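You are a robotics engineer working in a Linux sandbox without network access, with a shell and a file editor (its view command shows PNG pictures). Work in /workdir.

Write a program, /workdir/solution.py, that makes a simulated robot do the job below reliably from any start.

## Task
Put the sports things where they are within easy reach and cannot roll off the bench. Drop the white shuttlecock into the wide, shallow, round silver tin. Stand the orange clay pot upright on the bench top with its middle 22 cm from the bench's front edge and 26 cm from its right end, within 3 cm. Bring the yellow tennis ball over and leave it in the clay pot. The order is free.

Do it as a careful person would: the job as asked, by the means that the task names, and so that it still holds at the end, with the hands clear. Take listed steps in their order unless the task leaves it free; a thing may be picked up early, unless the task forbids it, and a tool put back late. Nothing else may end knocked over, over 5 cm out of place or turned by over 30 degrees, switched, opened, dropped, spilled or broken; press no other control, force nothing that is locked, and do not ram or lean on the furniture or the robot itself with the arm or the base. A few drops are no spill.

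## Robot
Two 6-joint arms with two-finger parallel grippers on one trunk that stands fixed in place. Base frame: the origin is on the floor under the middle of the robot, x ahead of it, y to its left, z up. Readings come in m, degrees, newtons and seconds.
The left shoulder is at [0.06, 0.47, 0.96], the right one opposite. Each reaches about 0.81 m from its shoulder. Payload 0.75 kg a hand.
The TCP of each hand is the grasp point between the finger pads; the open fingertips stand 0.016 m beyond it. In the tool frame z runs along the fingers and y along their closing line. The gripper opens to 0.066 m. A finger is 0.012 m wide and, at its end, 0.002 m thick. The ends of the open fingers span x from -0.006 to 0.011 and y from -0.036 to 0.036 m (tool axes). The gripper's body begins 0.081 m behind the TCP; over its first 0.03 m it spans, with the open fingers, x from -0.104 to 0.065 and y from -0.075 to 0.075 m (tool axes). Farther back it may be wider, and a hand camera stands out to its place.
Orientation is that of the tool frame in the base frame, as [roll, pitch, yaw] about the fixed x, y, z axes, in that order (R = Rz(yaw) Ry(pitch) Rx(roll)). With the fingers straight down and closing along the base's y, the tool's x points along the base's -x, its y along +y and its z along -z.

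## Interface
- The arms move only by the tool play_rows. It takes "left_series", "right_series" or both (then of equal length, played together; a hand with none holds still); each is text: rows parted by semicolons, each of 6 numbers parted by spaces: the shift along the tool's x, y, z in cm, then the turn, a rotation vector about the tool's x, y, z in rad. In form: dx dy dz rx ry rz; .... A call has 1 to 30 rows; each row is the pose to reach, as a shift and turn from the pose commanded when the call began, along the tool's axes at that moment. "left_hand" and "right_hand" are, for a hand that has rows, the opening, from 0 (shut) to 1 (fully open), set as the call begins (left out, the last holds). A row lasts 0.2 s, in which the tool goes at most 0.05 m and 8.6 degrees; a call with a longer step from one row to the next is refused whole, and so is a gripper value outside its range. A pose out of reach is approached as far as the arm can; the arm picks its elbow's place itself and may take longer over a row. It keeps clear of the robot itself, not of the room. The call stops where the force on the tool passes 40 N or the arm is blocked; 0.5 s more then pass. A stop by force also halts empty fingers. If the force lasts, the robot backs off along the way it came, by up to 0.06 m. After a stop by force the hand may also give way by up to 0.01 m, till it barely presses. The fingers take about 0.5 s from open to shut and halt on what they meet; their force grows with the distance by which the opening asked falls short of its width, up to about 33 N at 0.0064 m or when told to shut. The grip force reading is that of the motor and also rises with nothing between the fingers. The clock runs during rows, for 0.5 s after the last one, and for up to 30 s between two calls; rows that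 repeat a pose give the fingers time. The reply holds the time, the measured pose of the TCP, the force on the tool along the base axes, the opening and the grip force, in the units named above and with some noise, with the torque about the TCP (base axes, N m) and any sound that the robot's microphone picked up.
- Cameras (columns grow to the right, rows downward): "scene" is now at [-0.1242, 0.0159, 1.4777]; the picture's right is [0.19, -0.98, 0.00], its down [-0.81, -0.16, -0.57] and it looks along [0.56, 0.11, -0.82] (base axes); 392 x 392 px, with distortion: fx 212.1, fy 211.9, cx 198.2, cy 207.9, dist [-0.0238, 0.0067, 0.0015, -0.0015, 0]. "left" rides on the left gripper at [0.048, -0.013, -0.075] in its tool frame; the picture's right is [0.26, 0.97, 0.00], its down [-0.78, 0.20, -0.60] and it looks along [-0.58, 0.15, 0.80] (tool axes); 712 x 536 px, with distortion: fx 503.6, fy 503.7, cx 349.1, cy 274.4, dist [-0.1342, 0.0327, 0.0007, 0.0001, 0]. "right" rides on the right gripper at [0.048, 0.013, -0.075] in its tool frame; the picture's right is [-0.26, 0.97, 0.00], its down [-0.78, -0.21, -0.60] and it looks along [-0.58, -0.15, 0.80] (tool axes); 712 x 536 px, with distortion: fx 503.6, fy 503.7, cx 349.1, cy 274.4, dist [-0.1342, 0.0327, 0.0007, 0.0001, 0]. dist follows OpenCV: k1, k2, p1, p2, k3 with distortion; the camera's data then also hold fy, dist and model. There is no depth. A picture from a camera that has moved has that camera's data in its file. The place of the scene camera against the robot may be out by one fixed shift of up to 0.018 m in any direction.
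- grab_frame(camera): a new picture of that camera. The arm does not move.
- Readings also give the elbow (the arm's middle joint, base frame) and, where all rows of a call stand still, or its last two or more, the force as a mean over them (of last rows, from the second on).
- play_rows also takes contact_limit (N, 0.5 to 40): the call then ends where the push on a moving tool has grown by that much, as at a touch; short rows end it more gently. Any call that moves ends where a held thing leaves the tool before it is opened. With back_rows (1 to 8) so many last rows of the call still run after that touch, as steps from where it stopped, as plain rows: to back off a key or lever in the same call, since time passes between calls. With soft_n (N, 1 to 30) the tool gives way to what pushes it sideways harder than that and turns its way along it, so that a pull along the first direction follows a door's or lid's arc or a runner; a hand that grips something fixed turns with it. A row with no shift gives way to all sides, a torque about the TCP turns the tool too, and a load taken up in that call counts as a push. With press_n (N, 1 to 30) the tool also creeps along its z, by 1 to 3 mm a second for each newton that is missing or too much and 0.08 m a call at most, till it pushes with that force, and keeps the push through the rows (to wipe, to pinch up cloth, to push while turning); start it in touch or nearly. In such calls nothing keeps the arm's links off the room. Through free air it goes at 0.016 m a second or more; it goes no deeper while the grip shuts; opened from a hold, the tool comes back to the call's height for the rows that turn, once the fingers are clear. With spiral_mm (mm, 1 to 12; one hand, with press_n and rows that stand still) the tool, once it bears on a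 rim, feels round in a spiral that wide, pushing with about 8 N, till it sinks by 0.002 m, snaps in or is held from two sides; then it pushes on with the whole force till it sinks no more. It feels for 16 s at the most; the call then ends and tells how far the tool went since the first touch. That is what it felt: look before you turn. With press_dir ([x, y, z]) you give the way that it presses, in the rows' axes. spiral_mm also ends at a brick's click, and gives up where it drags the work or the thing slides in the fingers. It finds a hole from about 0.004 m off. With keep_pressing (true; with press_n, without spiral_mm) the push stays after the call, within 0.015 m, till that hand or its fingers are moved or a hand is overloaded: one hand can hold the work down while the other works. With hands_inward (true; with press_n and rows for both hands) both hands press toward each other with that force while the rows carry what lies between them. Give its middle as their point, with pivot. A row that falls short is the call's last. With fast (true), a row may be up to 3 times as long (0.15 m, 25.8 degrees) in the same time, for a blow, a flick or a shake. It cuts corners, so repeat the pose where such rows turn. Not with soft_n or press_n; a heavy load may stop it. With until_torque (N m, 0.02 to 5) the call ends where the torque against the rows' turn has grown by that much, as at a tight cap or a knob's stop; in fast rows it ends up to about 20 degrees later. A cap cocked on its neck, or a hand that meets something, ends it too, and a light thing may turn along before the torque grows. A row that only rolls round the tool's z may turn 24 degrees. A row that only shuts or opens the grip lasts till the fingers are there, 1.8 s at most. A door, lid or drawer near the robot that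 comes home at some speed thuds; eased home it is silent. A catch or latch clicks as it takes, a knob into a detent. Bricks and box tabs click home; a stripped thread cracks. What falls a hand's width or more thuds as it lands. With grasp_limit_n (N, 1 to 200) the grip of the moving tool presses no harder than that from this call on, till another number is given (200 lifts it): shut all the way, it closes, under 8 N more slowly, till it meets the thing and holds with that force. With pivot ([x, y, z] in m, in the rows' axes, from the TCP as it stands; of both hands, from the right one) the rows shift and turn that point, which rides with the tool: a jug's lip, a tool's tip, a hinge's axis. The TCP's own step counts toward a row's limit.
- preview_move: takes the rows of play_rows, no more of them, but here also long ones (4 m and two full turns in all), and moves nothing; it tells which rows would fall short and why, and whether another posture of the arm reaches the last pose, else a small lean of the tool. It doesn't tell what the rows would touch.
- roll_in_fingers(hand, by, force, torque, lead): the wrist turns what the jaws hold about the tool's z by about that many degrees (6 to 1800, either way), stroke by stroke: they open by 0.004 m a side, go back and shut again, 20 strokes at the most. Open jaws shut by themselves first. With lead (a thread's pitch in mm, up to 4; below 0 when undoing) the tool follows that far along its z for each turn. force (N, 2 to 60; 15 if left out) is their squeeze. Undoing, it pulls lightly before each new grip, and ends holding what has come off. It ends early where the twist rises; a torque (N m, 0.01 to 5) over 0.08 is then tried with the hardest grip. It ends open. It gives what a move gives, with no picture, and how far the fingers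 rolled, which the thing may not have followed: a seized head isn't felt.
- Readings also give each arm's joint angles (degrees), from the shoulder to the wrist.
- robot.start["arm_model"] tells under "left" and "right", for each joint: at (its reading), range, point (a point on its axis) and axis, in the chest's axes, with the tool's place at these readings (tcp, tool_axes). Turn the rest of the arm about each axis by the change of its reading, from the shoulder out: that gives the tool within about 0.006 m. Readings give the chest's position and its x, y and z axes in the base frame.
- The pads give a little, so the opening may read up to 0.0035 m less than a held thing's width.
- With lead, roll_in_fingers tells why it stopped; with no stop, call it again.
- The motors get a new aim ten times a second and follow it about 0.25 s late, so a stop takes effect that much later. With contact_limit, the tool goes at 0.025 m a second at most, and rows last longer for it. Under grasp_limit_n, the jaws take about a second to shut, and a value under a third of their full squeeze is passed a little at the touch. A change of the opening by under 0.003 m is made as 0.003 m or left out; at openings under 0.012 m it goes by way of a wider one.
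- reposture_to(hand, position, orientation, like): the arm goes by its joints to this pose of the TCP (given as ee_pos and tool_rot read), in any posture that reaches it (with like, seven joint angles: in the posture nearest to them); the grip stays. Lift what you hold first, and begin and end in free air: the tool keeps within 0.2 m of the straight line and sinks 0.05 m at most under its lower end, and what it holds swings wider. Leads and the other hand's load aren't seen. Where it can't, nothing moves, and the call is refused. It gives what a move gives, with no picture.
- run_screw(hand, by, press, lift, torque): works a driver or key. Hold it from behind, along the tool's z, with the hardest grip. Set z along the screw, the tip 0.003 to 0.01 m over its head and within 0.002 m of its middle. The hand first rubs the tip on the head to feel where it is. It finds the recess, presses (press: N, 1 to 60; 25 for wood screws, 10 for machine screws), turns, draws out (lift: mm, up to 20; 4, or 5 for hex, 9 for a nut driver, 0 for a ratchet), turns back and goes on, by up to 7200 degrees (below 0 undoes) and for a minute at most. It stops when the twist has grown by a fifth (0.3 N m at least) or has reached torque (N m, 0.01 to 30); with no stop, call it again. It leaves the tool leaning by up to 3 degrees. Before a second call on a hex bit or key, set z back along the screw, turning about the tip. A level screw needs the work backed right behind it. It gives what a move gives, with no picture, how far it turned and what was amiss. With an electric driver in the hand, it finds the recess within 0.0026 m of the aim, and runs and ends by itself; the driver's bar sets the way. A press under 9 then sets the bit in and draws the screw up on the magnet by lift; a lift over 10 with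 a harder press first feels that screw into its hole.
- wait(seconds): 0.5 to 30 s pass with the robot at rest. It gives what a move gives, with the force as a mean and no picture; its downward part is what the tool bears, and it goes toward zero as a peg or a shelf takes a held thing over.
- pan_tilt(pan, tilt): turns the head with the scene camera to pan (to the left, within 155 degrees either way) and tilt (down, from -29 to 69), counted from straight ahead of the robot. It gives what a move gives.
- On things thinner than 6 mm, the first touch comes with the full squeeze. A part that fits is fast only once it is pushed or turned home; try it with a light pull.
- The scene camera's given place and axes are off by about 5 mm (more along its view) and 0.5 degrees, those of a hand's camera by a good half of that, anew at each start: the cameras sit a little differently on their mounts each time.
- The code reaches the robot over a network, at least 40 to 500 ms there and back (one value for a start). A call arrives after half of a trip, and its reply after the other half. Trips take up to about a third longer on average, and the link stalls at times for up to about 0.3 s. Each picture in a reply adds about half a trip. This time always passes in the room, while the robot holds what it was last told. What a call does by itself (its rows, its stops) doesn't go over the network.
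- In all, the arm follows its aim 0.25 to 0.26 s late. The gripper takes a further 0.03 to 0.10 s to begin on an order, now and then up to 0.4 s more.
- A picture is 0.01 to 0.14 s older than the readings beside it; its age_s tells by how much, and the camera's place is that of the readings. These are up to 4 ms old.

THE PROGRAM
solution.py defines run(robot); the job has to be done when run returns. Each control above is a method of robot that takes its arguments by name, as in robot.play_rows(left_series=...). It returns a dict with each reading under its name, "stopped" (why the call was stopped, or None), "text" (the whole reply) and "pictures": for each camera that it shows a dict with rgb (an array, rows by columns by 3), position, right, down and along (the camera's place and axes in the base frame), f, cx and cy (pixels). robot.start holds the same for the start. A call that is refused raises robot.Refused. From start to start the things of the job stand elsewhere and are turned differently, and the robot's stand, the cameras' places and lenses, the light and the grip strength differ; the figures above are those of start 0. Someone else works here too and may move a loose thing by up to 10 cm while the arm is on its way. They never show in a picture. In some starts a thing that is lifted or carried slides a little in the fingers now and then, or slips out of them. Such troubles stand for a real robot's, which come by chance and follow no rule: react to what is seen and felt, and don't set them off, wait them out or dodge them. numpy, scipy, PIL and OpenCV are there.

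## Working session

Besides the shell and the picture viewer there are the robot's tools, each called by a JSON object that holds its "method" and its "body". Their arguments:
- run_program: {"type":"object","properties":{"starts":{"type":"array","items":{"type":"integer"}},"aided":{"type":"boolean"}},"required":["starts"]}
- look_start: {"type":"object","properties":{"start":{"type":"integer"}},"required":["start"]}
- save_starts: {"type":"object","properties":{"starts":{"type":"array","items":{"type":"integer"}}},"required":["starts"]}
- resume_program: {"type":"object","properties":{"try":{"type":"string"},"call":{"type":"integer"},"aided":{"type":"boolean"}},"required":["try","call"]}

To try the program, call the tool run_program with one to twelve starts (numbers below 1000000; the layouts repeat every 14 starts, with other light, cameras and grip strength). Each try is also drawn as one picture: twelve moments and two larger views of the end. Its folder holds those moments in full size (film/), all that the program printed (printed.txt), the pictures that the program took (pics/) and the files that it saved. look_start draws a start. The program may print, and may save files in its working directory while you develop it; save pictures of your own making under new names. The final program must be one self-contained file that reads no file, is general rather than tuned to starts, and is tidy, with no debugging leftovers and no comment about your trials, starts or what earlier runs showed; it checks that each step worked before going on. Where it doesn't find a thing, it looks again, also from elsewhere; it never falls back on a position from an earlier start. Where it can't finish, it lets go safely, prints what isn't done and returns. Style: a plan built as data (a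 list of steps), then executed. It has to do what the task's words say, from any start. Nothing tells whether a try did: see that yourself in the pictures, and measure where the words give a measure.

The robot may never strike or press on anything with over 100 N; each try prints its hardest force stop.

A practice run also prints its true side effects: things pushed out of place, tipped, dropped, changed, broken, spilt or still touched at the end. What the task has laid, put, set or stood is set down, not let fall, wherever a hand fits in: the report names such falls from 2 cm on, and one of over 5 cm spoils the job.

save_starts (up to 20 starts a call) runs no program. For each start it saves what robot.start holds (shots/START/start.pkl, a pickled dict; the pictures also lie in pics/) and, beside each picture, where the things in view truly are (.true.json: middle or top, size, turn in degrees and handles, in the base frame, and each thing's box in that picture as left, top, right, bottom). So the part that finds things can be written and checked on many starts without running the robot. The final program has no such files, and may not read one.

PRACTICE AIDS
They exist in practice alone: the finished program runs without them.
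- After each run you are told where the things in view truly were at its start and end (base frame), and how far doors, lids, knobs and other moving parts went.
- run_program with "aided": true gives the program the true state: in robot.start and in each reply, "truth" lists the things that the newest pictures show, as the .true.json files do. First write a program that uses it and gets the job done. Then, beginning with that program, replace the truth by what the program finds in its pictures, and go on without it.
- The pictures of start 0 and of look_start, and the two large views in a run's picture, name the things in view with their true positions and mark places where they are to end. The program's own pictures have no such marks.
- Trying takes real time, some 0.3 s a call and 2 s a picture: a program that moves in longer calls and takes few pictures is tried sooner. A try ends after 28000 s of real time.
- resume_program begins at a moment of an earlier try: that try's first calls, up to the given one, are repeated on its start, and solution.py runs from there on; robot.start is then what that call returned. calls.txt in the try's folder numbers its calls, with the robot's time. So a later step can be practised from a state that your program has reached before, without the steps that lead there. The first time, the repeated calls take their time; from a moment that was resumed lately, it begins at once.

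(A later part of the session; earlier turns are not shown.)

```bash
cd /workdir && for d in runs/009*; do echo "== $d  maxF $(grep -o "F \[[^]]*\]" $d/trace.txt | tr -d 'F[],' | awk '{f=sqrt($1*$1+$2*$2+$3*$3); if(f>m)m=f} END{print int(m)}')"; grep -v LYING $d/trace.txt | sed -n '/attempt tennis/,$p' | sed -n '/> put_into/,/> survey/p' | awk '/fit clay pot/&&!/view 0.[789]/{print} /TRUTH tennis/{b=$0} /TRUTH clay/{print} /> let_go/{print b, $0; getline; print}' | cut -c1-135; done; grep -v LYING runs/009_start206/trace.txt | head -60 | cut -c1-130 | grep -v search
```

```text
== runs/009_start203  maxF 27
    fit clay pot   sup 1.00 view 0.30 at [ 410.5 -133.8  914.6] chg [2.9 1.1 2.3] lean [-0.   0.1] err [-4.5  5.2  7.6]
    fit clay pot   sup 1.00 view 0.27 at [ 411.  -133.8  914.8] chg [ 0.5 -0.   0.2] lean [-0.   0.2] err [-4.   5.2  7.8]
      TRUTH tennis ball [0.417, -0.136, 0.94] tilt 31 > let_go tilt 0
  #75 t196 r n6 d [0. 0. 0.] p [ 411.9 -134.7  953.1] F [4.2, 3.2, 6.3] w 0.066 0.0 s524 
== runs/009_start204  maxF 29
    fit clay pot   sup 1.00 view 0.29 at [416.7 -83.4 905. ] chg [ 2.5  2.2 -0.3] lean [-0.1  0.7] err [ 2.7  1.6 -2. ]
    fit clay pot   sup 1.00 view 0.29 at [417.1 -83.8 905.4] chg [ 0.5 -0.4  0.5] lean [0.1 0.7] err [ 3.1  1.2 -1.6]
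      TRUTH tennis ball [0.421, -0.08, 0.939] tilt 57 > let_go tilt 5
  #50 t120 r n6 d [0. 0. 0.] p [416.9 -82.9 947.2] F [4.7, 6.6, 6.1] w 0.0657 0.0 s541 
== runs/009_start205  maxF 31
    fit clay pot   sup 1.00 view 0.26 at [421.  -89.  908.7] chg [-0.3  2.2  2.9] lean [-0.1  0.6] err [ 3.  -3.   1.7]
    fit clay pot   sup 1.00 view 0.28 at [421.4 -89.4 908.9] chg [ 0.4 -0.3  0.2] lean [0.3 0.7] err [ 3.4 -3.4  1.9]
      TRUTH tennis ball [0.424, -0.082, 0.942] tilt 33 > let_go tilt 5
  #56 t122 r n6 d [0. 0. 0.] p [422.6 -87.8 951.1] F [1.6, 2.3, 5.3] w 0.0661 0.0 s544 
== runs/009_start206  maxF 26
    fit clay pot   sup 1.00 view 0.21 at [406.  -43.  908.3] chg [-6.9  2.6  5.1] lean [-0.   0.2] err [ 2.  -3.   1.3]
    fit clay pot   sup 1.00 view 0.24 at [404.9 -44.  908.4] chg [-1.1 -1.   0.1] lean [-0.1  0. ] err [ 0.9 -4.   1.4]
      TRUTH tennis ball [0.409, -0.034, 0.947] tilt 41 > let_go tilt 15
  #95 t189 r n6 d [0. 0. 0.] p [406.9 -41.5 954.2] F [-12.8, -14.9, -3.2] w 0.066 0.2 s534 
== runs/009_start207  maxF 29
    fit clay pot   sup 0.91 view 0.32 at [ 419.1 -128.3  908.6] chg [ 3.8  1.4 -3.3] lean [0.3 0.4] err [ 0.1 12.7  1.6]
    fit clay pot   sup 0.93 view 0.29 at [ 420.9 -129.6  906.6] chg [ 1.8 -1.2 -2.1] lean [0.4 0.6] err [ 1.9 11.4 -0.4]
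      TRUTH tennis ball [0.422, -0.139, 0.935] tilt 36 > let_go tilt 0
  #72 t202 r n6 d [0. 0. 0.] p [ 422.8 -128.3  948.4] F [6.5, 6.8, 11.8] w 0.06 0.0 s532 
== runs/009_start208  maxF 27
    fit clay pot   sup 0.97 view 0.23 at [406.7 -42.8 907.4] chg [-2.4  2.9  1.3] lean [-0.4  0.3] err [-2.3 -3.8  0.4]
    fit clay pot   sup 0.97 view 0.26 at [406.7 -43.1 907.9] chg [-0.  -0.3  0.5] lean [0.1 0.1] err [-2.3 -4.1  0.9]
      TRUTH tennis ball [0.412, -0.033, 0.946] tilt 15 > let_go tilt 15
  #46 t109 r n6 d [0. 0. 0.] p [408.5 -41.9 953.1] F [1.6, 1.5, 2.0] w 0.0658 0.1 s533 
== runs/009_start209  maxF 31
    fit clay pot   sup 1.00 view 0.30 at [399.4 -78.9 908.4] chg [ 2.8 -1.1 -3.5] lean [-0.   0.1] err [-4.6 12.1  1.4]
    fit clay pot   sup 1.00 view 0.26 at [399.5 -79.4 907.9] chg [ 0.2 -0.5 -0.5] lean [-0.1  0. ] err [-4.5 11.6  0.9]
      TRUTH tennis ball [0.406, -0.086, 0.943] tilt 33 > let_go tilt 5
  #70 t155 r n6 d [0. 0. 0.] p [400.1 -79.3 949.6] F [-4.9, -4.7, 0.5] w 0.066 0.0 s534 
== runs/009_start210  maxF 29
    fit clay pot   sup 0.97 view 0.26 at [403.  -41.7 905.9] chg [3.6 3.6 0.9] lean [ 0.2 -0.4] err [ 4.   3.3 -1.1]
    fit clay pot   sup 1.00 view 0.25 at [403.8 -42.4 905.1] chg [ 0.8 -0.8 -0.8] lean [0.2 0.1] err [ 4.8  2.6 -1.9]
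      TRUTH tennis ball [0.406, -0.051, 0.95] tilt 23 > let_go tilt 25
  #77 t204 l n6 d [0. 0. 0.] p [405.3 -47.5 954. ] F [0.6, -0.7, 2.8] w 0.0658 0.1 s564 
> survey
  #1 t4 l n18 d [ 45.4 432.4  -4.5] p [ 215.9  549.5 1146.8] F [-6.2, -6.1, -9.7] w 0.066 0.1 s426 
  #2 t7 r n12 d [  42.1 -276.4   -6. ] p [ 222.5 -399.5 1149.3] F [7.6, 4.9, 8.5] w 0.066 0.1 s427 
  PIC 0 scene
    fit jug   sup 1.00 view 1.00 at [572.   30.5 925. ] chg [-3.5 -0.3  0. ] lean [0. 0.] err [3.  0.5 0. ]
    fit tin's mouth   sup 0.88 view 1.00 at [546.6 191.8 890. ] chg [-0.9  0.9  0. ] lean [0. 0.] err [-2.4  1.8  0. ]
    fit clay pot   sup 1.00 view 1.00 at [ 615.6 -193.4  907.5] chg [-7.9  3.7  0. ] lean [0. 0.] err [-2.4 -2.4  0.5]
    inside white 0.10
    fit shuttlecock   sup 1.00 view 1.00 at [288.3 260.1 902. ] chg [0.9 1.2 0. ] lean [0. 0.] err [-7.7  2.1  0. ]
    inside yellow 0.00
    fit tennis ball   sup 1.00 view 1.00 at [353.4 117.3 893. ] chg [ 1.9 -1.5  0. ] lean [0. 0.] err [-4.6  0.3  0. ]
    mark [405.1 -41.5] bias [0. 0. 0.]
> attempt shuttlecock into the tin
> pick_up
> approach
  #4 t13 l n10 d [  13.8 -209.5  117.5] p [ 206.3  342.2 1035.8] F [0.1, 3.0, 6.9] w 0.066 0.0 s290 
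  PIC 1 left
    fit shuttlecock   sup 0.99 view 1.00 at [296.8 269.9 900.7] chg [ 8.5  9.9 -1.3] lean [ 3.  -1.2] err [ 0.8 11.9 -1.3]
    fit shuttlecock   sup 0.99 view 1.00 at [296.5 270.2 900.4] chg [ 4.1 -5.8 -1.6] lean [ 2.9 -1.3] err [ 0.5 12.2 -1.6]
    choice left tilt 20 yaw -43 0
  #5 t17 l n10 d [-70.3   8.1  89.2] p [278.9 284.4 972.4] F [-10.3, 6.8, -3.4] w 0.066 0.0 s301 
  #6 t18 l n2 d [-6.2  1.5 -3.2] p [283.7 282.  977.4] F [-8.1, 6.0, -3.2] w 0.066 0.1 s305 
  PIC 2 left
    fit shuttlecock   sup 1.00 view 0.62 at [296.  263.5 899.6] chg [-0.8 -6.4 -1.1] lean [0.1 0.2] err [-0.   5.5 -2.4]
  #7 t21 l n12 d [-3.2 -5.3 47.1] p [297.4 262.  940. ] F [-0.3, -0.8, 7.8] w 0.066 0.0 s295 
  #8 t22 l n3 d [6.6 0.1 3.8] p [294.3 265.5 933.4] F [-1.1, -1.6, 8.4] w 0.066 0.0 s291 
  #9 t26 l n6 d [0. 0. 0.] p [294.3 266.  932.4] F [-4.6, 4.6, 1.5] w 0.0278 15.0 s291 
  #10 t28 l n8 d [ -9.5   0.1 -26.3] p [292.  267.7 948.1] F [1.3, -0.4, -10.3] w 0.0278 14.7 s304 
      TRUTH shuttlecock [0.293, 0.26, 0.917] tilt 1
  #11 t29 l n4 d [ -6.5   0.3 -10.8] p [294.3 266.3 960.4] F [2.3, -0.4, -10.1] w 0.0278 14.7 s307 
      TRUTH shuttlecock [0.296, 0.258, 0.93] tilt 1
  PIC 3 left
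    fit shuttlecock held  sup 0.96 view 0.48 at [295.5 263.7 928. ] chg [-0.5 -0.1  0.4] lean [-0.9 -0.6] err [-0.5  5.7 -3. ]
> put_into
  #12 t32 l n6 d [-20.5   0.3 -56.7] p [ 293.3  266.3 1020.2] F [1.9, -1.6, -9.3] w 0.0278 14.6 s346 
      TRUTH shuttlecock [0.294, 0.257, 0.99] tilt 1
  #13 t34 l n6 d [-50.1  27.7  18.1] p [ 348.4  251.7 1029.1] F [-9.9, 7.7, -4.1] w 0.0278 15.2 s387 
      TRUTH shuttlecock [0.351, 0.243, 0.999] tilt 2
  #14 t35 l n6 d [-50.   25.2  21.7] p [ 408.7  235.4 1029.6] F [-11.5, 7.7, -6.4] w 0.0278 14.0 s432 
      TRUTH shuttlecock [0.413, 0.228, 1.0] tilt 2
  #15 t37 l n6 d [-50.5  22.4  23.3] p [ 466.7  220.5 1024.8] F [-14.2, 8.2, -6.9] w 0.0278 14.6 s479 
      TRUTH shuttlecock [0.471, 0.214, 0.995] tilt 2
  #16 t39 l n8 d [-77.3  28.4  33.4] p [ 552.7  197.3 1019.9] F [-21.4, 10.5, -7.8] w 0.0278 13.9 s554 
      TRUTH shuttlecock [0.557, 0.193, 0.99] tilt 1
  #17 t40 l n2 d [ 0.   0.1 -0.9] p [ 552.8  197.3 1020. ] F [-14.5, 7.1, -5.0] w 0.0278 14.4 s554 
  PIC 4 scene
    fit tin's mouth   sup 0.98 view 0.70 at [543.9 191.9 890. ] chg [-3.6  1.   0. ] lean [0. 0.] err [-5.1  1.9  0. ]
  #18 t42 l n4 d [ 4.5  0.1 11.1] p [ 554.9  198.1 1011. ] F [4.7, -2.0, 6.7] w 0.0278 14.2 s550 
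      TRUTH shuttlecock [0.56, 0.194, 0.981] tilt 1
  #19 t44 l n4 d [ 5.9 -1.7 10.6] p [553.  198.4 994.9] F [9.8, -5.4, 5.5] w 0.0278 14.6 s543 
      TRUTH shuttlecock [0.558, 0.194, 0.965] tilt 1
  #20 t45 l n4 d [ 4.1 -1.  11.3] p [553.1 197.9 984.9] F [6.9, -3.8, 6.2] w 0.0278 14.1 s538 
      TRUTH shuttlecock [0.559, 0.194, 0.955] tilt 1
```

```bash
cd /workdir && wc -l src/*.py && cat src/a_model.py src/b_vision.py
```

```text
  135 src/a_model.py
  241 src/b_vision.py
  270 src/c_hand.py
  368 src/d_job.py
   65 src/z_debug.py
 1079 total
"""Puts the shuttlecock into the tin, stands the clay pot on its mark and leaves the ball in it.

The head camera finds the bench's edges and the things on it. A hand camera then guides each grip
and each setting down. After every step the bench is looked over again, and whatever does not hold
is done anew. Lengths are in metres and angles in degrees.
"""
from dataclasses import dataclass
from itertools import product
from operator import itemgetter

import cv2
import numpy as np
from scipy.ndimage import gaussian_filter1d, map_coordinates
from scipy.optimize import least_squares
from scipy.spatial.transform import Rotation

UP = np.array([0.0, 0.0, 1.0])
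BENCH_HEIGHT = 0.86
BENCH_DEPTH = 0.56
BENCH_SEARCHED = 1.0  # how far from the bench's right end things are looked for


class Setback(Exception):
    """An attempt has failed; the hands are made safe and the bench is looked over again."""


def norm(vector):
    return np.linalg.norm(vector, axis=-1)


def unit(vector):
    return vector / np.maximum(norm(vector), 1e-9)[..., None]


def ramp(value, zero, one):
    return np.clip((value - zero) / (one - zero), 0, 1)


def turn(degrees):
    """The rotation matrix of a rotation vector."""
    return Rotation.from_rotvec(degrees, degrees=True).as_matrix()


def on_bench(xy, height=0.0):
    return np.array([xy[0], xy[1], BENCH_HEIGHT + height])


# ---------------------------------------------------------------------------------- the things

class Thing:
    """A round thing, given by its colour and its (height, radius) pairs from foot to top."""

    CELL = 0.001

    def __init__(self, name, colour, profile, floor=None, squeeze=None, held_widths=None):
        self.name, self.colour, self.profile = name, colour, np.array(profile)
        self.floor, self.squeeze, self.held_widths = floor, squeeze, held_widths
        self.height, self.radius = self.profile.max(axis=0)
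        corners = np.vstack([self.profile, self.profile[::-1] * [1, -1]])
        grid = np.dstack(np.mgrid[-0.1:0.25:self.CELL, 0:0.15:self.CELL])
        distance = np.full(grid.shape[:2], np.inf)
        for a, side in zip(corners, np.roll(corners, -1, axis=0) - corners):
            share = np.clip((grid - a) @ side / max(side @ side, 1e-12), 0, 1)
            distance = np.minimum(distance, norm(grid - a - share[..., None] * side))
        inside = grid[..., 1] < np.interp(grid[..., 0], *self.profile.T, left=-1, right=-1)
        self.distance = np.where(inside, -distance, distance)


@dataclass
class Body:
    """A thing at a place: the middle of its foot, and its axis."""

    thing: Thing
    foot: np.ndarray
    axis: np.ndarray

    def at(self, height):
        return self.foot + height * self.axis

    @property
    def middle(self):
        return self.at(self.thing.height / 2)

    @property
    def upright(self):
        return self.axis[2] > 0.8

    @property
    def bottom(self):
        return self.rings()[..., 2].min()

    def moved(self, shift, rotation=np.eye(3), pivot=0.0):
        return Body(self.thing, rotation @ (self.foot - pivot) + pivot + shift, rotation @ self.axis)

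    def rings(self):
        across = unit(np.cross(self.axis, np.eye(3)[np.argmin(abs(self.axis))]))
        angles = np.linspace(0, 2 * np.pi, 48, endpoint=False)[:, None]
        circle = np.cos(angles) * across + np.sin(angles) * np.cross(self.axis, across)
        return np.array([self.at(height) + radius * circle for height, radius in self.thing.profile])

    def distance(self, points):
        """How far the points lie outside the body (below zero: inside)."""
        along = (points - self.foot) @ self.axis
        out = norm(points - self.foot - along[..., None] * self.axis)
        cells = [(along + 0.1) / Thing.CELL, out / Thing.CELL]
        return map_coordinates(self.thing.distance, cells, order=1, mode="nearest")

    def miss(self, eye, rays):
        """By how much each ray passes the body by; zero on its outline."""
        depths = (rays @ (self.middle - eye))[:, None] + np.arange(-0.075, 0.075, 0.0015)
        return self.distance(eye + rays[:, None] * depths[..., None]).min(axis=1)


BALL = Thing("tennis ball", "yellow",
             [(0.033 * (1 - np.cos(a)), 0.033 * np.sin(a)) for a in np.linspace(0, np.pi, 25)],
             squeeze=25, held_widths=(0.048, 0.0648))
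SHUTTLECOCK = Thing("shuttlecock", "white", [(0, 0.0325), (0.06, 0.013), (0.075, 0.013), (0.084, 0.008)],
                    squeeze=15, held_widths=(0.014, 0.045))
POT = Thing("clay pot", "clay", [(0, 0.035), (0.079, 0.046), (0.0795, 0.052), (0.095, 0.052)],
            floor=0.007, squeeze=200, held_widths=(0.0012, 0.02))
TIN = Thing("tin", "steel", [(0, 0.066), (0.06, 0.069)], floor=0.005)
TIN_MOUTH = Thing("tin's mouth", "steel", [(0.058, 0.069), (0.06, 0.069)])
JUG = Thing("jug", "clear", [(0, 0.04), (0.13, 0.046)])


def standing(thing, xy):
    return Body(thing, on_bench(xy), UP)


def lying(thing, xy, heading):
    """The thing on its side with its middle over xy and its top end toward the heading."""
    slope = min(np.arctan2(radius - thing.profile[0, 1], height) * -1 for height, radius in thing.profile[1:])
    body = Body(thing, np.zeros(3), turn([0, 0, heading]) @ [np.cos(slope), 0, -np.sin(slope)])
    return body.moved(on_bench(xy) - [*body.middle[:2], body.bottom])


# -------------------------------------------------------------------------------------- seeing

class View:
    """One picture, undistorted, with its colours reckoned against those of the bench's wood."""

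    def __init__(self, picture, wood=None):
        rgb = picture["rgb"].astype(np.float32)
        self.eye = np.array(picture["position"], float)
        self.axes = np.array([picture["right"], picture["down"], picture["along"]], float)
        self.centre = np.array([picture["cx"], picture["cy"]], float)
        self.focal = 0.93 * picture["f"]
        lens, pinhole = np.eye(3), np.eye(3)
        lens[0, 0], lens[1, 1] = picture["f"], picture.get("fy", picture["f"])
        pinhole[0, 0] = pinhole[1, 1] = self.focal
        lens[:2, 2] = pinhole[:2, 2] = self.centre
        maps = cv2.initUndistortRectifyMap(lens, np.array(picture.get("dist", [0] * 5), float), None,
                                           pinhole, rgb.shape[1::-1], cv2.CV_32FC1)
        self.seen = cv2.remap(np.ones(rgb.shape[:2], np.float32), *maps, cv2.INTER_LINEAR)
        image = cv2.remap(rgb, *maps, cv2.INTER_LINEAR, borderMode=cv2.BORDER_REPLICATE)
        r, g, b = np.moveaxis(np.log(cv2.GaussianBlur(image, (0, 0), self.focal / 500) + 4), 2, 0)
        tones = np.dstack([r - g, g - b, g])
        woody = (abs(r - 2 * g + b + 0.13) < 0.15) & (abs(r - b - 0.87) < 0.3) & (g > 4)
        if woody.mean() > 0.08:
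            wood = np.median(tones[woody], axis=0)
        self.wood = np.array([0.37, 0.5, 4.9], np.float32) if wood is None else wood
        red, amber, light = np.moveaxis(tones - self.wood, 2, 0)
        pale, hue = -red - amber, red - amber
        grey = ramp(pale, 0.25, 0.5) * ramp(hue, -0.2, -0.05)
        self.light = light
        self.colours = {
            "wood": ramp(abs(hue), 0.24, 0.14) * ramp(abs(pale), 0.45, 0.25) * ramp(light, -1.2, -0.9),
            "yellow": ramp(hue, -0.05, -0.25) * ramp(red, -0.1, -0.22),
            "clay": ramp(hue, 0.12, 0.26) * ramp(hue, 0.72, 0.6) * ramp(pale, 0.2, 0.0),
            "white": grey * ramp(light, 0.15, 0.4) * ramp(light - pale, -0.4, -0.25),  # steel's glints are paler
            "steel": ramp(pale, 0.35, 0.6) * ramp(hue, -0.2, -0.05) * (1 - 0.5 * ramp(light, 0.1, 0.3)),
            "clear": grey * ramp(light, -0.35, -0.1) * ramp(light, 0.55, 0.35),
        }
        # Each of these drops at the outline of a thing of that colour.
        self.contrasts = {"yellow": -red + 0.3 * np.clip(-hue, 0, 0.5), "clay": np.minimum(red - 0.3 * amber, 0.27),
                          "white": np.minimum(pale, 0.55), "steel": np.minimum(pale, 0.7), "clear": pale}

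    def project(self, points):
        local = (points - self.eye) @ self.axes.T
        return self.centre + self.focal * local[..., :2] / np.maximum(local[..., 2:], 0.01)

    def rays(self, pixels):
        return unit(np.c_[(pixels - self.centre) / self.focal, np.ones(len(pixels))] @ self.axes)

    @staticmethod
    def sample(image, pixels):
        return map_coordinates(image, [pixels[..., 1], pixels[..., 0]], order=1)

    def hide(self, points, margin=8):
        """Leaves out the part of the picture that a convex solid covers."""
        hull = cv2.convexHull(self.project(points.reshape(-1, 3)).astype(np.int32))
        cv2.fillConvexPoly(self.seen, hull, 0)
        cv2.polylines(self.seen, [hull], True, 0, 2 * margin)

    def outline(self, body):
        """Pixels along the body's outline, with their outward normals."""
        rings = self.project(body.rings())
        low = rings.min(axis=(0, 1))
        scale = 300 / (rings.max(axis=(0, 1)) - low).max()
        canvas = np.zeros((310, 310), np.uint8)
        for pair in zip(rings, rings[1:]):
            cv2.fillConvexPoly(canvas, cv2.convexHull(((np.vstack(pair) - low) * scale + 5.5).astype(np.int32)), 1)
        contour = max(cv2.findContours(canvas, cv2.RETR_EXTERNAL, cv2.CHAIN_APPROX_NONE)[0], key=len)[:, 0]
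        tangents = unit(np.roll(contour, -6, axis=0) - np.roll(contour, 6, axis=0))[::6]
        return (contour[::6] - 5) / scale + low, tangents[:, ::-1] * [-1, 1]

    def edges(self, body, reach):
        """The rays through the edges within reach of the body's outline, and the share of it in view."""
        pixels, normals = self.outline(body)
        half = max(reach * self.focal / norm(body.middle - self.eye), 2.0)
        offsets = np.arange(-half - 3, half + 3.1, 0.5)
        lines = pixels[:, None] + offsets[:, None] * normals[:, None]
        clear = self.sample(self.seen, lines) > 0.99
        drops = -2 * gaussian_filter1d(self.sample(self.contrasts[body.thing.colour], lines), 2.0, order=1)
        drops *= cv2.erode(clear.astype(np.uint8), np.ones((1, 11))) * (abs(offsets) <= half)
        best = np.argmax(drops * (1 - 0.5 * (offsets / half) ** 2), axis=1)
        rows = np.arange(len(lines))
        in_view = clear[:, len(offsets) // 2]
        found = in_view & (drops[rows, best] > 0.018)
        return self.rays(lines[rows, best][found]), in_view.mean(), in_view.sum()

    def covered(self, colour, points):
        """The share of the points at which the picture shows this colour."""
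        return self.sample(self.colours[colour], self.project(points)).mean()


def search(view, thing, centre, size, allowed=None):
    """Where the picture best shows the thing standing, in a square about centre, and how well (0 to 1)."""
    cell = 0.004
    grid = np.dstack(np.mgrid[-size:size:cell, -size:size:cell]) + centre[:2]
    spread = norm(np.dstack(np.mgrid[-24:25, -24:25]) * cell)
    low, high = thing.profile[[0, -1], 0]
    heights = low + (high - low) * np.array([0.15, 0.5, 0.85] if thing is BALL else [0.0, 0.5, 0.95])
    score = np.zeros(grid.shape[:2])
    for height in heights:
        radius = np.interp(height, *thing.profile.T)
        pixels = view.project(np.dstack([grid, np.full(grid.shape[:2], BENCH_HEIGHT + height)]))
        seen = view.sample(view.seen, pixels)
        colour = view.sample(view.colours[thing.colour], pixels) * seen
        for weight, patch in ((1.0, spread < radius), (-0.7, abs(spread - radius - 0.012) < 0.007)):
            kernel = patch / patch.sum()
            shown = np.maximum(cv2.filter2D(seen, -1, kernel), 0.6)
            score += weight * cv2.filter2D(colour, -1, kernel) / shown / len(heights)
    if allowed is not None:
        score[~allowed(grid)] = 0
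    best = np.unravel_index(np.argmax(score), score.shape)
    return standing(thing, grid[best]), score[best]


@dataclass
class Match:
    """A body fitted to a picture, the lean that it seems to have, and how much of its outline was found."""

    body: Body
    lean: np.ndarray
    support: float
    in_view: float

    @property
    def good(self):
        return self.support > 0.55 and self.in_view > 0.18


def fit(view, body, pivot, rise, lean, reach=0.012, slide=0.05):
    """Fits the body's outline to the picture's edges.

    It may slide and rise by about so much, and lean about the pivot; one on its side may also turn.
    """
    freedom = np.array([slide, slide, rise, lean, lean, 0 if body.upright else 40])

    def posed(state):
        change = state * freedom
        placed = body.moved(change[:3], turn([0, 0, change[5]]), body.middle)
        return placed, np.array([*change[3:5], 0])

    def shown(state):
        placed, leaning = posed(state)
        return placed.moved(0, turn(leaning), pivot)

    state = np.zeros(6)
    noise = max(0.0004, 0.7 * norm(body.middle - view.eye) / view.focal)
    for span in (reach, reach, reach / 2, reach / 4):
        rays, in_view, count = view.edges(shown(state), span)
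        if len(rays) < 12:
            return Match(body, np.zeros(3), 0.0, in_view)

        def errors(trial):
            misses = shown(trial).miss(view.eye, rays) / max(noise, span / 5)
            return np.r_[np.sign(misses) * np.sqrt(np.log1p(misses ** 2)) * 0.6, trial]

        def slopes(trial):
            here = errors(trial)
            return np.transpose([(errors(trial + 0.004 * way) - here) / 0.004 for way in np.eye(6)])

        state = least_squares(errors, state, slopes, max_nfev=8, ftol=1e-3).x
    close = abs(shown(state).miss(view.eye, rays)) < max(0.0013, 1.5 * noise)
    return Match(*posed(state), close.sum() / max(count, 1), in_view)


def fit_at_rest(view, guess, pivot, rise, lean, reach=0.012):
    """Fits a thing that rests on the bench near the guess; one that can topple is tried on its side too."""
    match = fit(view, guess, pivot, rise, lean, reach)
    if match.support < 0.8 and guess.thing in (SHUTTLECOCK, POT):
        others = [lying(guess.thing, guess.middle, heading) for heading in range(0, 360, 45)]
        others += [] if guess.upright else [standing(guess.thing, guess.middle)]
        best = max((fit(view, other, pivot, rise, lean, 0.02) for other in others), key=lambda m: m.support)
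        if best.good and best.support > match.support + 0.1:
            return best
    return match


@dataclass
class Bench:
    """The front right corner of the bench top, and the ways to its back and to its left."""

    corner: np.ndarray
    axes: np.ndarray

    def point(self, from_front, from_right):
        return self.corner + np.array([from_front, from_right]) @ self.axes

    def holds(self, xy, margin=0.0):
        back, left = np.moveaxis((xy - self.corner) @ self.axes.T, -1, 0)
        return (back > margin) & (back < BENCH_DEPTH - margin) & (left > margin) & (left < BENCH_SEARCHED)


def straight_line(along, across):
    """Slope and offset of the line across(along) that most points lie on, or None if there are too few."""
    picks = np.linspace(0, len(along) - 1, 12).astype(int)
    if len(along) < 40:
        return None
    lines = [np.polyfit(along[[i, j]], across[[i, j]], 1) for i in picks for j in picks if i < j]
    near = max((abs(np.polyval(line, along) - across) < 0.004 for line in lines), key=np.sum)
    return np.polyfit(along[near], across[near], 1) if near.sum() >= 40 else None


def find_bench(view):
    """Finds the front edge and the right end of the bench top, or returns None."""
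    xs, ys = np.arange(0.0, 0.8, 0.002), np.arange(-0.8, 0.8, 0.002)
    points = np.dstack(np.broadcast_arrays(xs[:, None], ys, BENCH_HEIGHT))
    wood = (view.sample(view.colours["wood"] * view.seen, view.project(points)) > 0.5).astype(np.uint8)
    count, labels, stats, _ = cv2.connectedComponentsWithStats(cv2.morphologyEx(wood, cv2.MORPH_OPEN, np.ones((11, 11))))
    if count < 2:
        return None
    top = labels == 1 + np.argmax(stats[1:, cv2.CC_STAT_AREA])
    columns = np.flatnonzero(top.any(axis=0))[:400]
    rows = np.flatnonzero(top.any(axis=1))[:240]
    front = straight_line(ys[columns], xs[top.argmax(axis=0)[columns]])
    end = straight_line(xs[rows], ys[top.argmax(axis=1)[rows]])
    if front is None or end is None or abs(front[0] + end[0]) > 0.1:
        return None
    corner = np.linalg.solve([[1, -front[0]], [-end[0], 1]], [front[1], end[1]])
    bench = Bench(corner, unit(np.array([[1, end[0]], [front[0], 1]])))
    if view.sample(view.seen, view.project(on_bench(bench.point(0.1, -0.04))[None]))[0] < 0.99:
        return None
    # The wood's front face shows as a darker band; the top begins just behind where it gets lighter.
    depths = np.arange(0.0, 0.04, 0.001)
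    strip = np.array([[on_bench(bench.point(back, left)) for back in depths] for left in np.arange(0.03, 0.5, 0.005)])
    light = np.median(np.exp(view.sample(view.light, view.project(strip))), axis=0)
    band = depths[8 + np.argmax(gaussian_filter1d(light, 1.5, order=1)[8:30])]
    return Bench(bench.point(band + 0.004, 0), bench.axes)


def finger_offset(view, position, rotation):
    """How far along the closing line the open fingertips show from where they should, or None."""
    spread = np.arange(0.024, 0.044, 0.0001)
    tips = []
    for side in (-1, 1):
        lines = np.dstack(np.broadcast_arrays(np.array([-0.001, 0.001, 0.003])[:, None], side * spread, 0.016))
        light = np.exp(view.sample(view.light, view.project(position + lines @ rotation.T))).mean(axis=0)
        edge = np.argmin(gaussian_filter1d(light, 3, order=1))
        if not 15 <= edge < len(spread) - 15 or light[edge + 12] > 0.6 * light[edge - 12]:
            return None
        tips.append(side * spread[edge])
    return np.mean(tips) if abs(tips[1] - tips[0] - 0.068) < 0.006 else None
```

```bash
cd /workdir && cat src/c_hand.py
```

```text
# -------------------------------------------------------------------------------------- moving

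SHOULDERS = {"left": np.array([0.06, 0.47, 0.96]), "right": np.array([0.06, -0.47, 0.96])}
PARKED = {"left": np.array([0.22, 0.55, 1.15]), "right": np.array([0.22, -0.40, 1.15])}
UPPER_ARM, FOREARM, WRIST_TO_TCP = 0.306, 0.3, 0.2
CAMERA = np.array([0.048, 0.0, -0.075])
FULL_OPENING = 0.066
FREE, CARRYING, CREEPING = 0.035, 0.018, 0.006  # the longest step of a row
FRICTION, TOUCH = 6.0, 7.0  # newtons that a sinking hand reads in free air, and more when it bears on something


@dataclass
class Pose:
    position: np.ndarray
    rotation: np.ndarray

    @property
    def pointing(self):
        return self.rotation[:, 2]

    @property
    def sideways(self):
        return self.rotation[:, 1]

    @property
    def forward(self):
        return np.cross(self.sideways, UP)

    def shifted(self, shift):
        return Pose(self.position + shift, self.rotation)

    def toward(self, other, share):
        twist = Rotation.from_matrix(other.rotation @ self.rotation.T).as_rotvec(degrees=True)
        return Pose(self.position + share * (other.position - self.position), turn(share * twist) @ self.rotation)

    def points(self, local):
        return self.position + local @ self.rotation.T

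    def carry(self, held):
        """A body given in the tool's axes, in those of the base."""
        return held.moved(self.position, self.rotation)

    def take(self, body):
        """A body given in the base's axes, in those of the tool."""
        return body.moved(-self.position).moved(0, self.rotation.T)


def aimed(yaw, tilt):
    """The tool's rotation with a level closing line and the fingers leaning by tilt toward yaw."""
    return turn([0, 0, yaw]) @ turn([0, 180 - tilt, 0])


def finger(side, width, length=0.065):
    """Points on one wedge-shaped finger, in the tool's axes."""
    return np.array([[across * (0.007 + 0.33 * back), side * (width / 2 + 0.001 + outer * (0.002 + 0.33 * back)),
                      0.016 - back] for back in np.linspace(0, length, 4) for across in (-1, 1) for outer in (0, 1)])


GRIPPER_BODY = np.array(
    [*product((-0.03, 0.03), np.linspace(-0.08, 0.08, 5), (-0.065, -0.1)),
     *product((0.065,), (-0.03, 0.0, 0.03), (-0.065, -0.11)),
     *product((-0.07, -0.11), (-0.03, 0.03), (-0.081, -0.15)),
     *product((-0.045, 0.045), (-0.045, 0.045), (-0.15, -0.2, -0.24))])


def hand_points(width):
    return np.vstack([finger(-1, width), finger(1, width), GRIPPER_BODY])


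def clearance(points, obstacles):
    """The least distance of the points from the obstacles, each taken as an upright cylinder."""
    least = np.inf
    for body in obstacles:
        radius = body.thing.radius + (0 if body.upright else 0.02)
        gaps = np.c_[norm(points[:, :2] - body.middle[:2]) - radius, points[:, 2] - BENCH_HEIGHT - body.thing.height]
        least = min(least, (norm(np.maximum(gaps, 0)) + np.minimum(gaps.max(axis=1), 0)).min())
    return least


def crowding(room):
    """The cost of passing at that distance from something."""
    return np.inf if room < 0.002 else 6 * ramp(room, 0.035, 0.0) ** 2


class Hand:
    """One arm with its gripper and camera."""

    def __init__(self, robot, side, readings):
        self.robot, self.side, self.readings = robot, side, readings
        self.held = None  # the body between the fingers, in the tool's axes
        self.lean = np.zeros(3)  # by how much upright things seem to lean to this hand's camera
        self.offsets = []  # where the fingertips have shown, against where they should
        self.reach = 0.592  # of the wrist; the straighter the arm, the more its friction reads as force
        self.level = 0.0  # by how much the bench top seems higher to this hand than it is
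        self.wood = None

    @property
    def pose(self):
        rotation = Rotation.from_euler("xyz", self.readings[f"{self.side}_tool_rot"], degrees=True)
        return Pose(np.array(self.readings[f"{self.side}_ee_pos"], float), rotation.as_matrix())

    @property
    def width(self):
        return self.readings[f"{self.side}_gripper_width"]

    @property
    def push(self):
        """The upward force on the tool, the joints' friction included."""
        return self.readings[f"{self.side}_ft_force"][2]

    def heading(self, point):
        x, y = point[:2] - SHOULDERS[self.side][:2]
        return np.degrees(np.arctan2(y, x))

    def wrist(self, pose):
        """Where the wrist is in that pose, from the shoulder."""
        return pose.position - WRIST_TO_TCP * pose.pointing - SHOULDERS[self.side]

    def strain(self, pose):
        """The cost of a pose: none well within reach, infinite beyond it."""
        wrist = self.wrist(pose)
        span = norm(wrist)
        if not 0.16 < span < self.reach:
            return np.inf
        rise = np.arcsin(wrist[2] / span) - np.arccos((span ** 2 + FOREARM ** 2 - UPPER_ARM ** 2) / (2 * span * FOREARM))
        forearm = np.r_[np.cos(rise) * unit(wrist[:2]), np.sin(rise)]
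        if forearm @ pose.pointing < np.cos(np.radians(123)):
            return np.inf
        return 4 * ramp(span, self.reach - 0.055, self.reach) ** 2

    def play(self, rows, **options):
        series = ";".join(" ".join(f"{value:.4f}" for value in row) for row in rows)
        try:
            reply = self.robot.play_rows(**{f"{self.side}_series": series}, **options)
        except self.robot.Refused as refusal:
            raise Setback(f"a move was refused: {refusal}") from refusal
        self.readings.update(reply)
        if self.held and not self.grips(self.held.thing):
            thing, self.held = self.held.thing, None
            raise Setback(f"the {thing.name} slipped out of the fingers")
        if reply["stopped"]:
            if norm(self.wrist(self.pose)) > self.reach - 0.05:
                self.reach = max(self.reach - 0.015, 0.545)
            raise Setback(f"the {self.side} hand was stopped: {reply['stopped']}")

    def step(self, goal, pace):
        """One straight, eased move from where the hand is read to be."""
        here = self.pose
        shift = here.rotation.T @ (goal.position - here.position)
        twist = Rotation.from_matrix(here.rotation.T @ goal.rotation).as_rotvec()
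        count = int(np.ceil(1.3 * max(norm(shift) / pace, norm(twist) / min(0.12, 5 * pace), 0.1)))
        if count > 29:
            self.step(here.toward(goal, 0.5), pace)
            return self.step(goal, pace)
        times = np.arange(1, count + 1) / count
        shares = np.r_[times - 0.3 * np.sin(2 * np.pi * times) / (2 * np.pi), 1]
        self.play(shares[:, None] * np.r_[100 * shift, twist])

    def move(self, goal, pace, within=0.004, tries=4):
        """Moves to the pose, and makes up for what the soft joints fall short; within may be one for each tool axis."""
        for _ in range(tries):
            self.step(goal, pace)
            if norm((self.pose.position - goal.position) @ goal.rotation / within) < 1:
                return
        if norm(self.pose.position - goal.position) > max(0.02, 2 * np.max(within)):
            raise Setback(f"the {self.side} hand did not get where it was sent")

    def lower(self, goal):
        """Goes down to the pose in short steps, or until the hand bears on something."""
        pushes = []
        for _ in range(8):
            height = self.pose.position[2] - goal.position[2]
            if height < 0.002 or (pushes and pushes[-1] > max(pushes[0], FRICTION) + TOUCH):
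                return
            self.step(goal.shifted(max(height - 0.012, 0) * UP), CREEPING)
            pushes.append(self.push)

    def set_fingers(self, width, squeeze=200):
        self.play(np.zeros((6, 6)), grasp_limit_n=squeeze, **{f"{self.side}_hand": min(width / FULL_OPENING, 1.0)})

    def grips(self, thing):
        return thing.held_widths[0] < self.width < thing.held_widths[1]

    def cost(self, poses, obstacles, width, held=None):
        """How awkward it is to pass through these poses."""
        strain = max(self.strain(pose) for pose in poses)
        if strain == np.inf:
            return strain
        local = hand_points(width)
        if held:
            local = np.vstack([local, held.rings()[:, ::4].reshape(-1, 3)])
        points = np.vstack([pose.points(local) for pose in poses])
        return strain + crowding(clearance(points, obstacles))

    def travel(self, goal, obstacles, within=0.005):
        """Goes to the pose by the shortest way that keeps clear: straight, round or over what is there."""
        here = self.pose
        aside = unit(np.cross(goal.position - here.position, UP))
        top = max(here.position[2], goal.position[2])
        routes = [[]]
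        routes += [[here.toward(goal, share).shifted(swing * aside)]
                   for share in (0.2, 0.5, 0.8) for swing in (-0.14, -0.09, -0.045, 0.045, 0.09, 0.14)]
        routes += [[end.shifted((top + lift - end.position[2]) * UP - back * end.forward) for end in (here, goal)]
                   for lift in (0.0, 0.04, 0.08, 0.13) for back in (0.0, 0.05)]

        def price(route):
            corners = [here, *route, goal]
            poses = [a.toward(b, share) for a, b in zip(corners, corners[1:]) for share in np.arange(1, 9) / 8]
            steps = np.diff([corner.position for corner in corners], axis=0)
            length = norm(steps * [1, 1, 3 if self.held else 1]).sum()
            return 10 * length + min(self.cost(poses, obstacles, self.width, self.held), 100 - 50 * route_top(route))

        def route_top(route):
            return max([top, *(corner.position[2] for corner in route)]) - top

        for corner in [*min(routes, key=price), goal]:
            if self.held:
                while (left := norm(corner.position - self.pose.position)) > 0.09:
                    self.step(self.pose.toward(corner, 0.06 / left), CARRYING)
            self.move(corner, CARRYING if self.held else FREE, within if corner is goal else 0.012)

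    def look(self):
        """A picture from the hand's camera, set right by the fingertips and by the lean seen last."""
        view = View(self.robot.grab_frame(camera=self.side)["pictures"][self.side], self.wood)
        self.wood, pose = view.wood, self.pose
        if not self.held and self.width > FULL_OPENING - 0.001:
            offset = finger_offset(view, pose.position, pose.rotation)
            self.offsets += [] if offset is None else [offset]
        if self.offsets:
            view.eye -= np.median(self.offsets) * pose.sideways
        for side in (-1, 1):
            view.hide(pose.points(finger(side, self.width, 0.055)), margin=10)
        view.eye = pose.position + turn(-self.lean) @ (view.eye - pose.position)
        view.axes = view.axes @ turn(self.lean)
        return view

    def track(self, view, *guesses, reach=0.008):
        """Fits a resting thing near one of the guesses in this hand's view; returns its body, or None."""
        matches = [fit_at_rest(view, guess, self.pose.position, 0.006, 2.5, reach) for guess in guesses]
        match = max(matches, key=lambda match: match.good * match.support)
        if not match.good:
            return None
        self.lean += match.lean
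        return match.body

    def find(self, view, guess):
        """Like track, for a thing that may have been moved."""
        found, score = search(view, guess.thing, guess.middle, 0.16)
        others = [guess.moved((found.middle - guess.middle) * [1, 1, 0])] if score > 0.3 else []
        return self.track(view, guess, *others, reach=0.016)

    def check_hold(self):
        """Sees how the held thing now sits in the fingers; returns the view with that thing left out."""
        view, pose = self.look(), self.pose
        body = pose.carry(self.held)
        match = fit(view, body, pose.position, 0.006, 8, reach=0.012, slide=0.006)
        if match.good and match.support > 0.8:
            body = match.body.moved(0, turn(match.lean), pose.position)
            self.held = pose.take(body)
        view.hide(body.rings())
        return view

    def hide_in(self, view, bias):
        """Leaves the hand, its forearm and what it holds out of a view from the head."""
        pose = self.pose
        ends = np.array([self.readings[f"{self.side}_elbow"], SHOULDERS[self.side] + self.wrist(pose)])
        parts = [pose.points(hand_points(self.width)), ends[:, None] + 0.05 * np.vstack([np.eye(3), -np.eye(3)])]
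        for points in parts + ([pose.carry(self.held).rings()] if self.held else []):
            view.hide(points - bias, margin=2)
```

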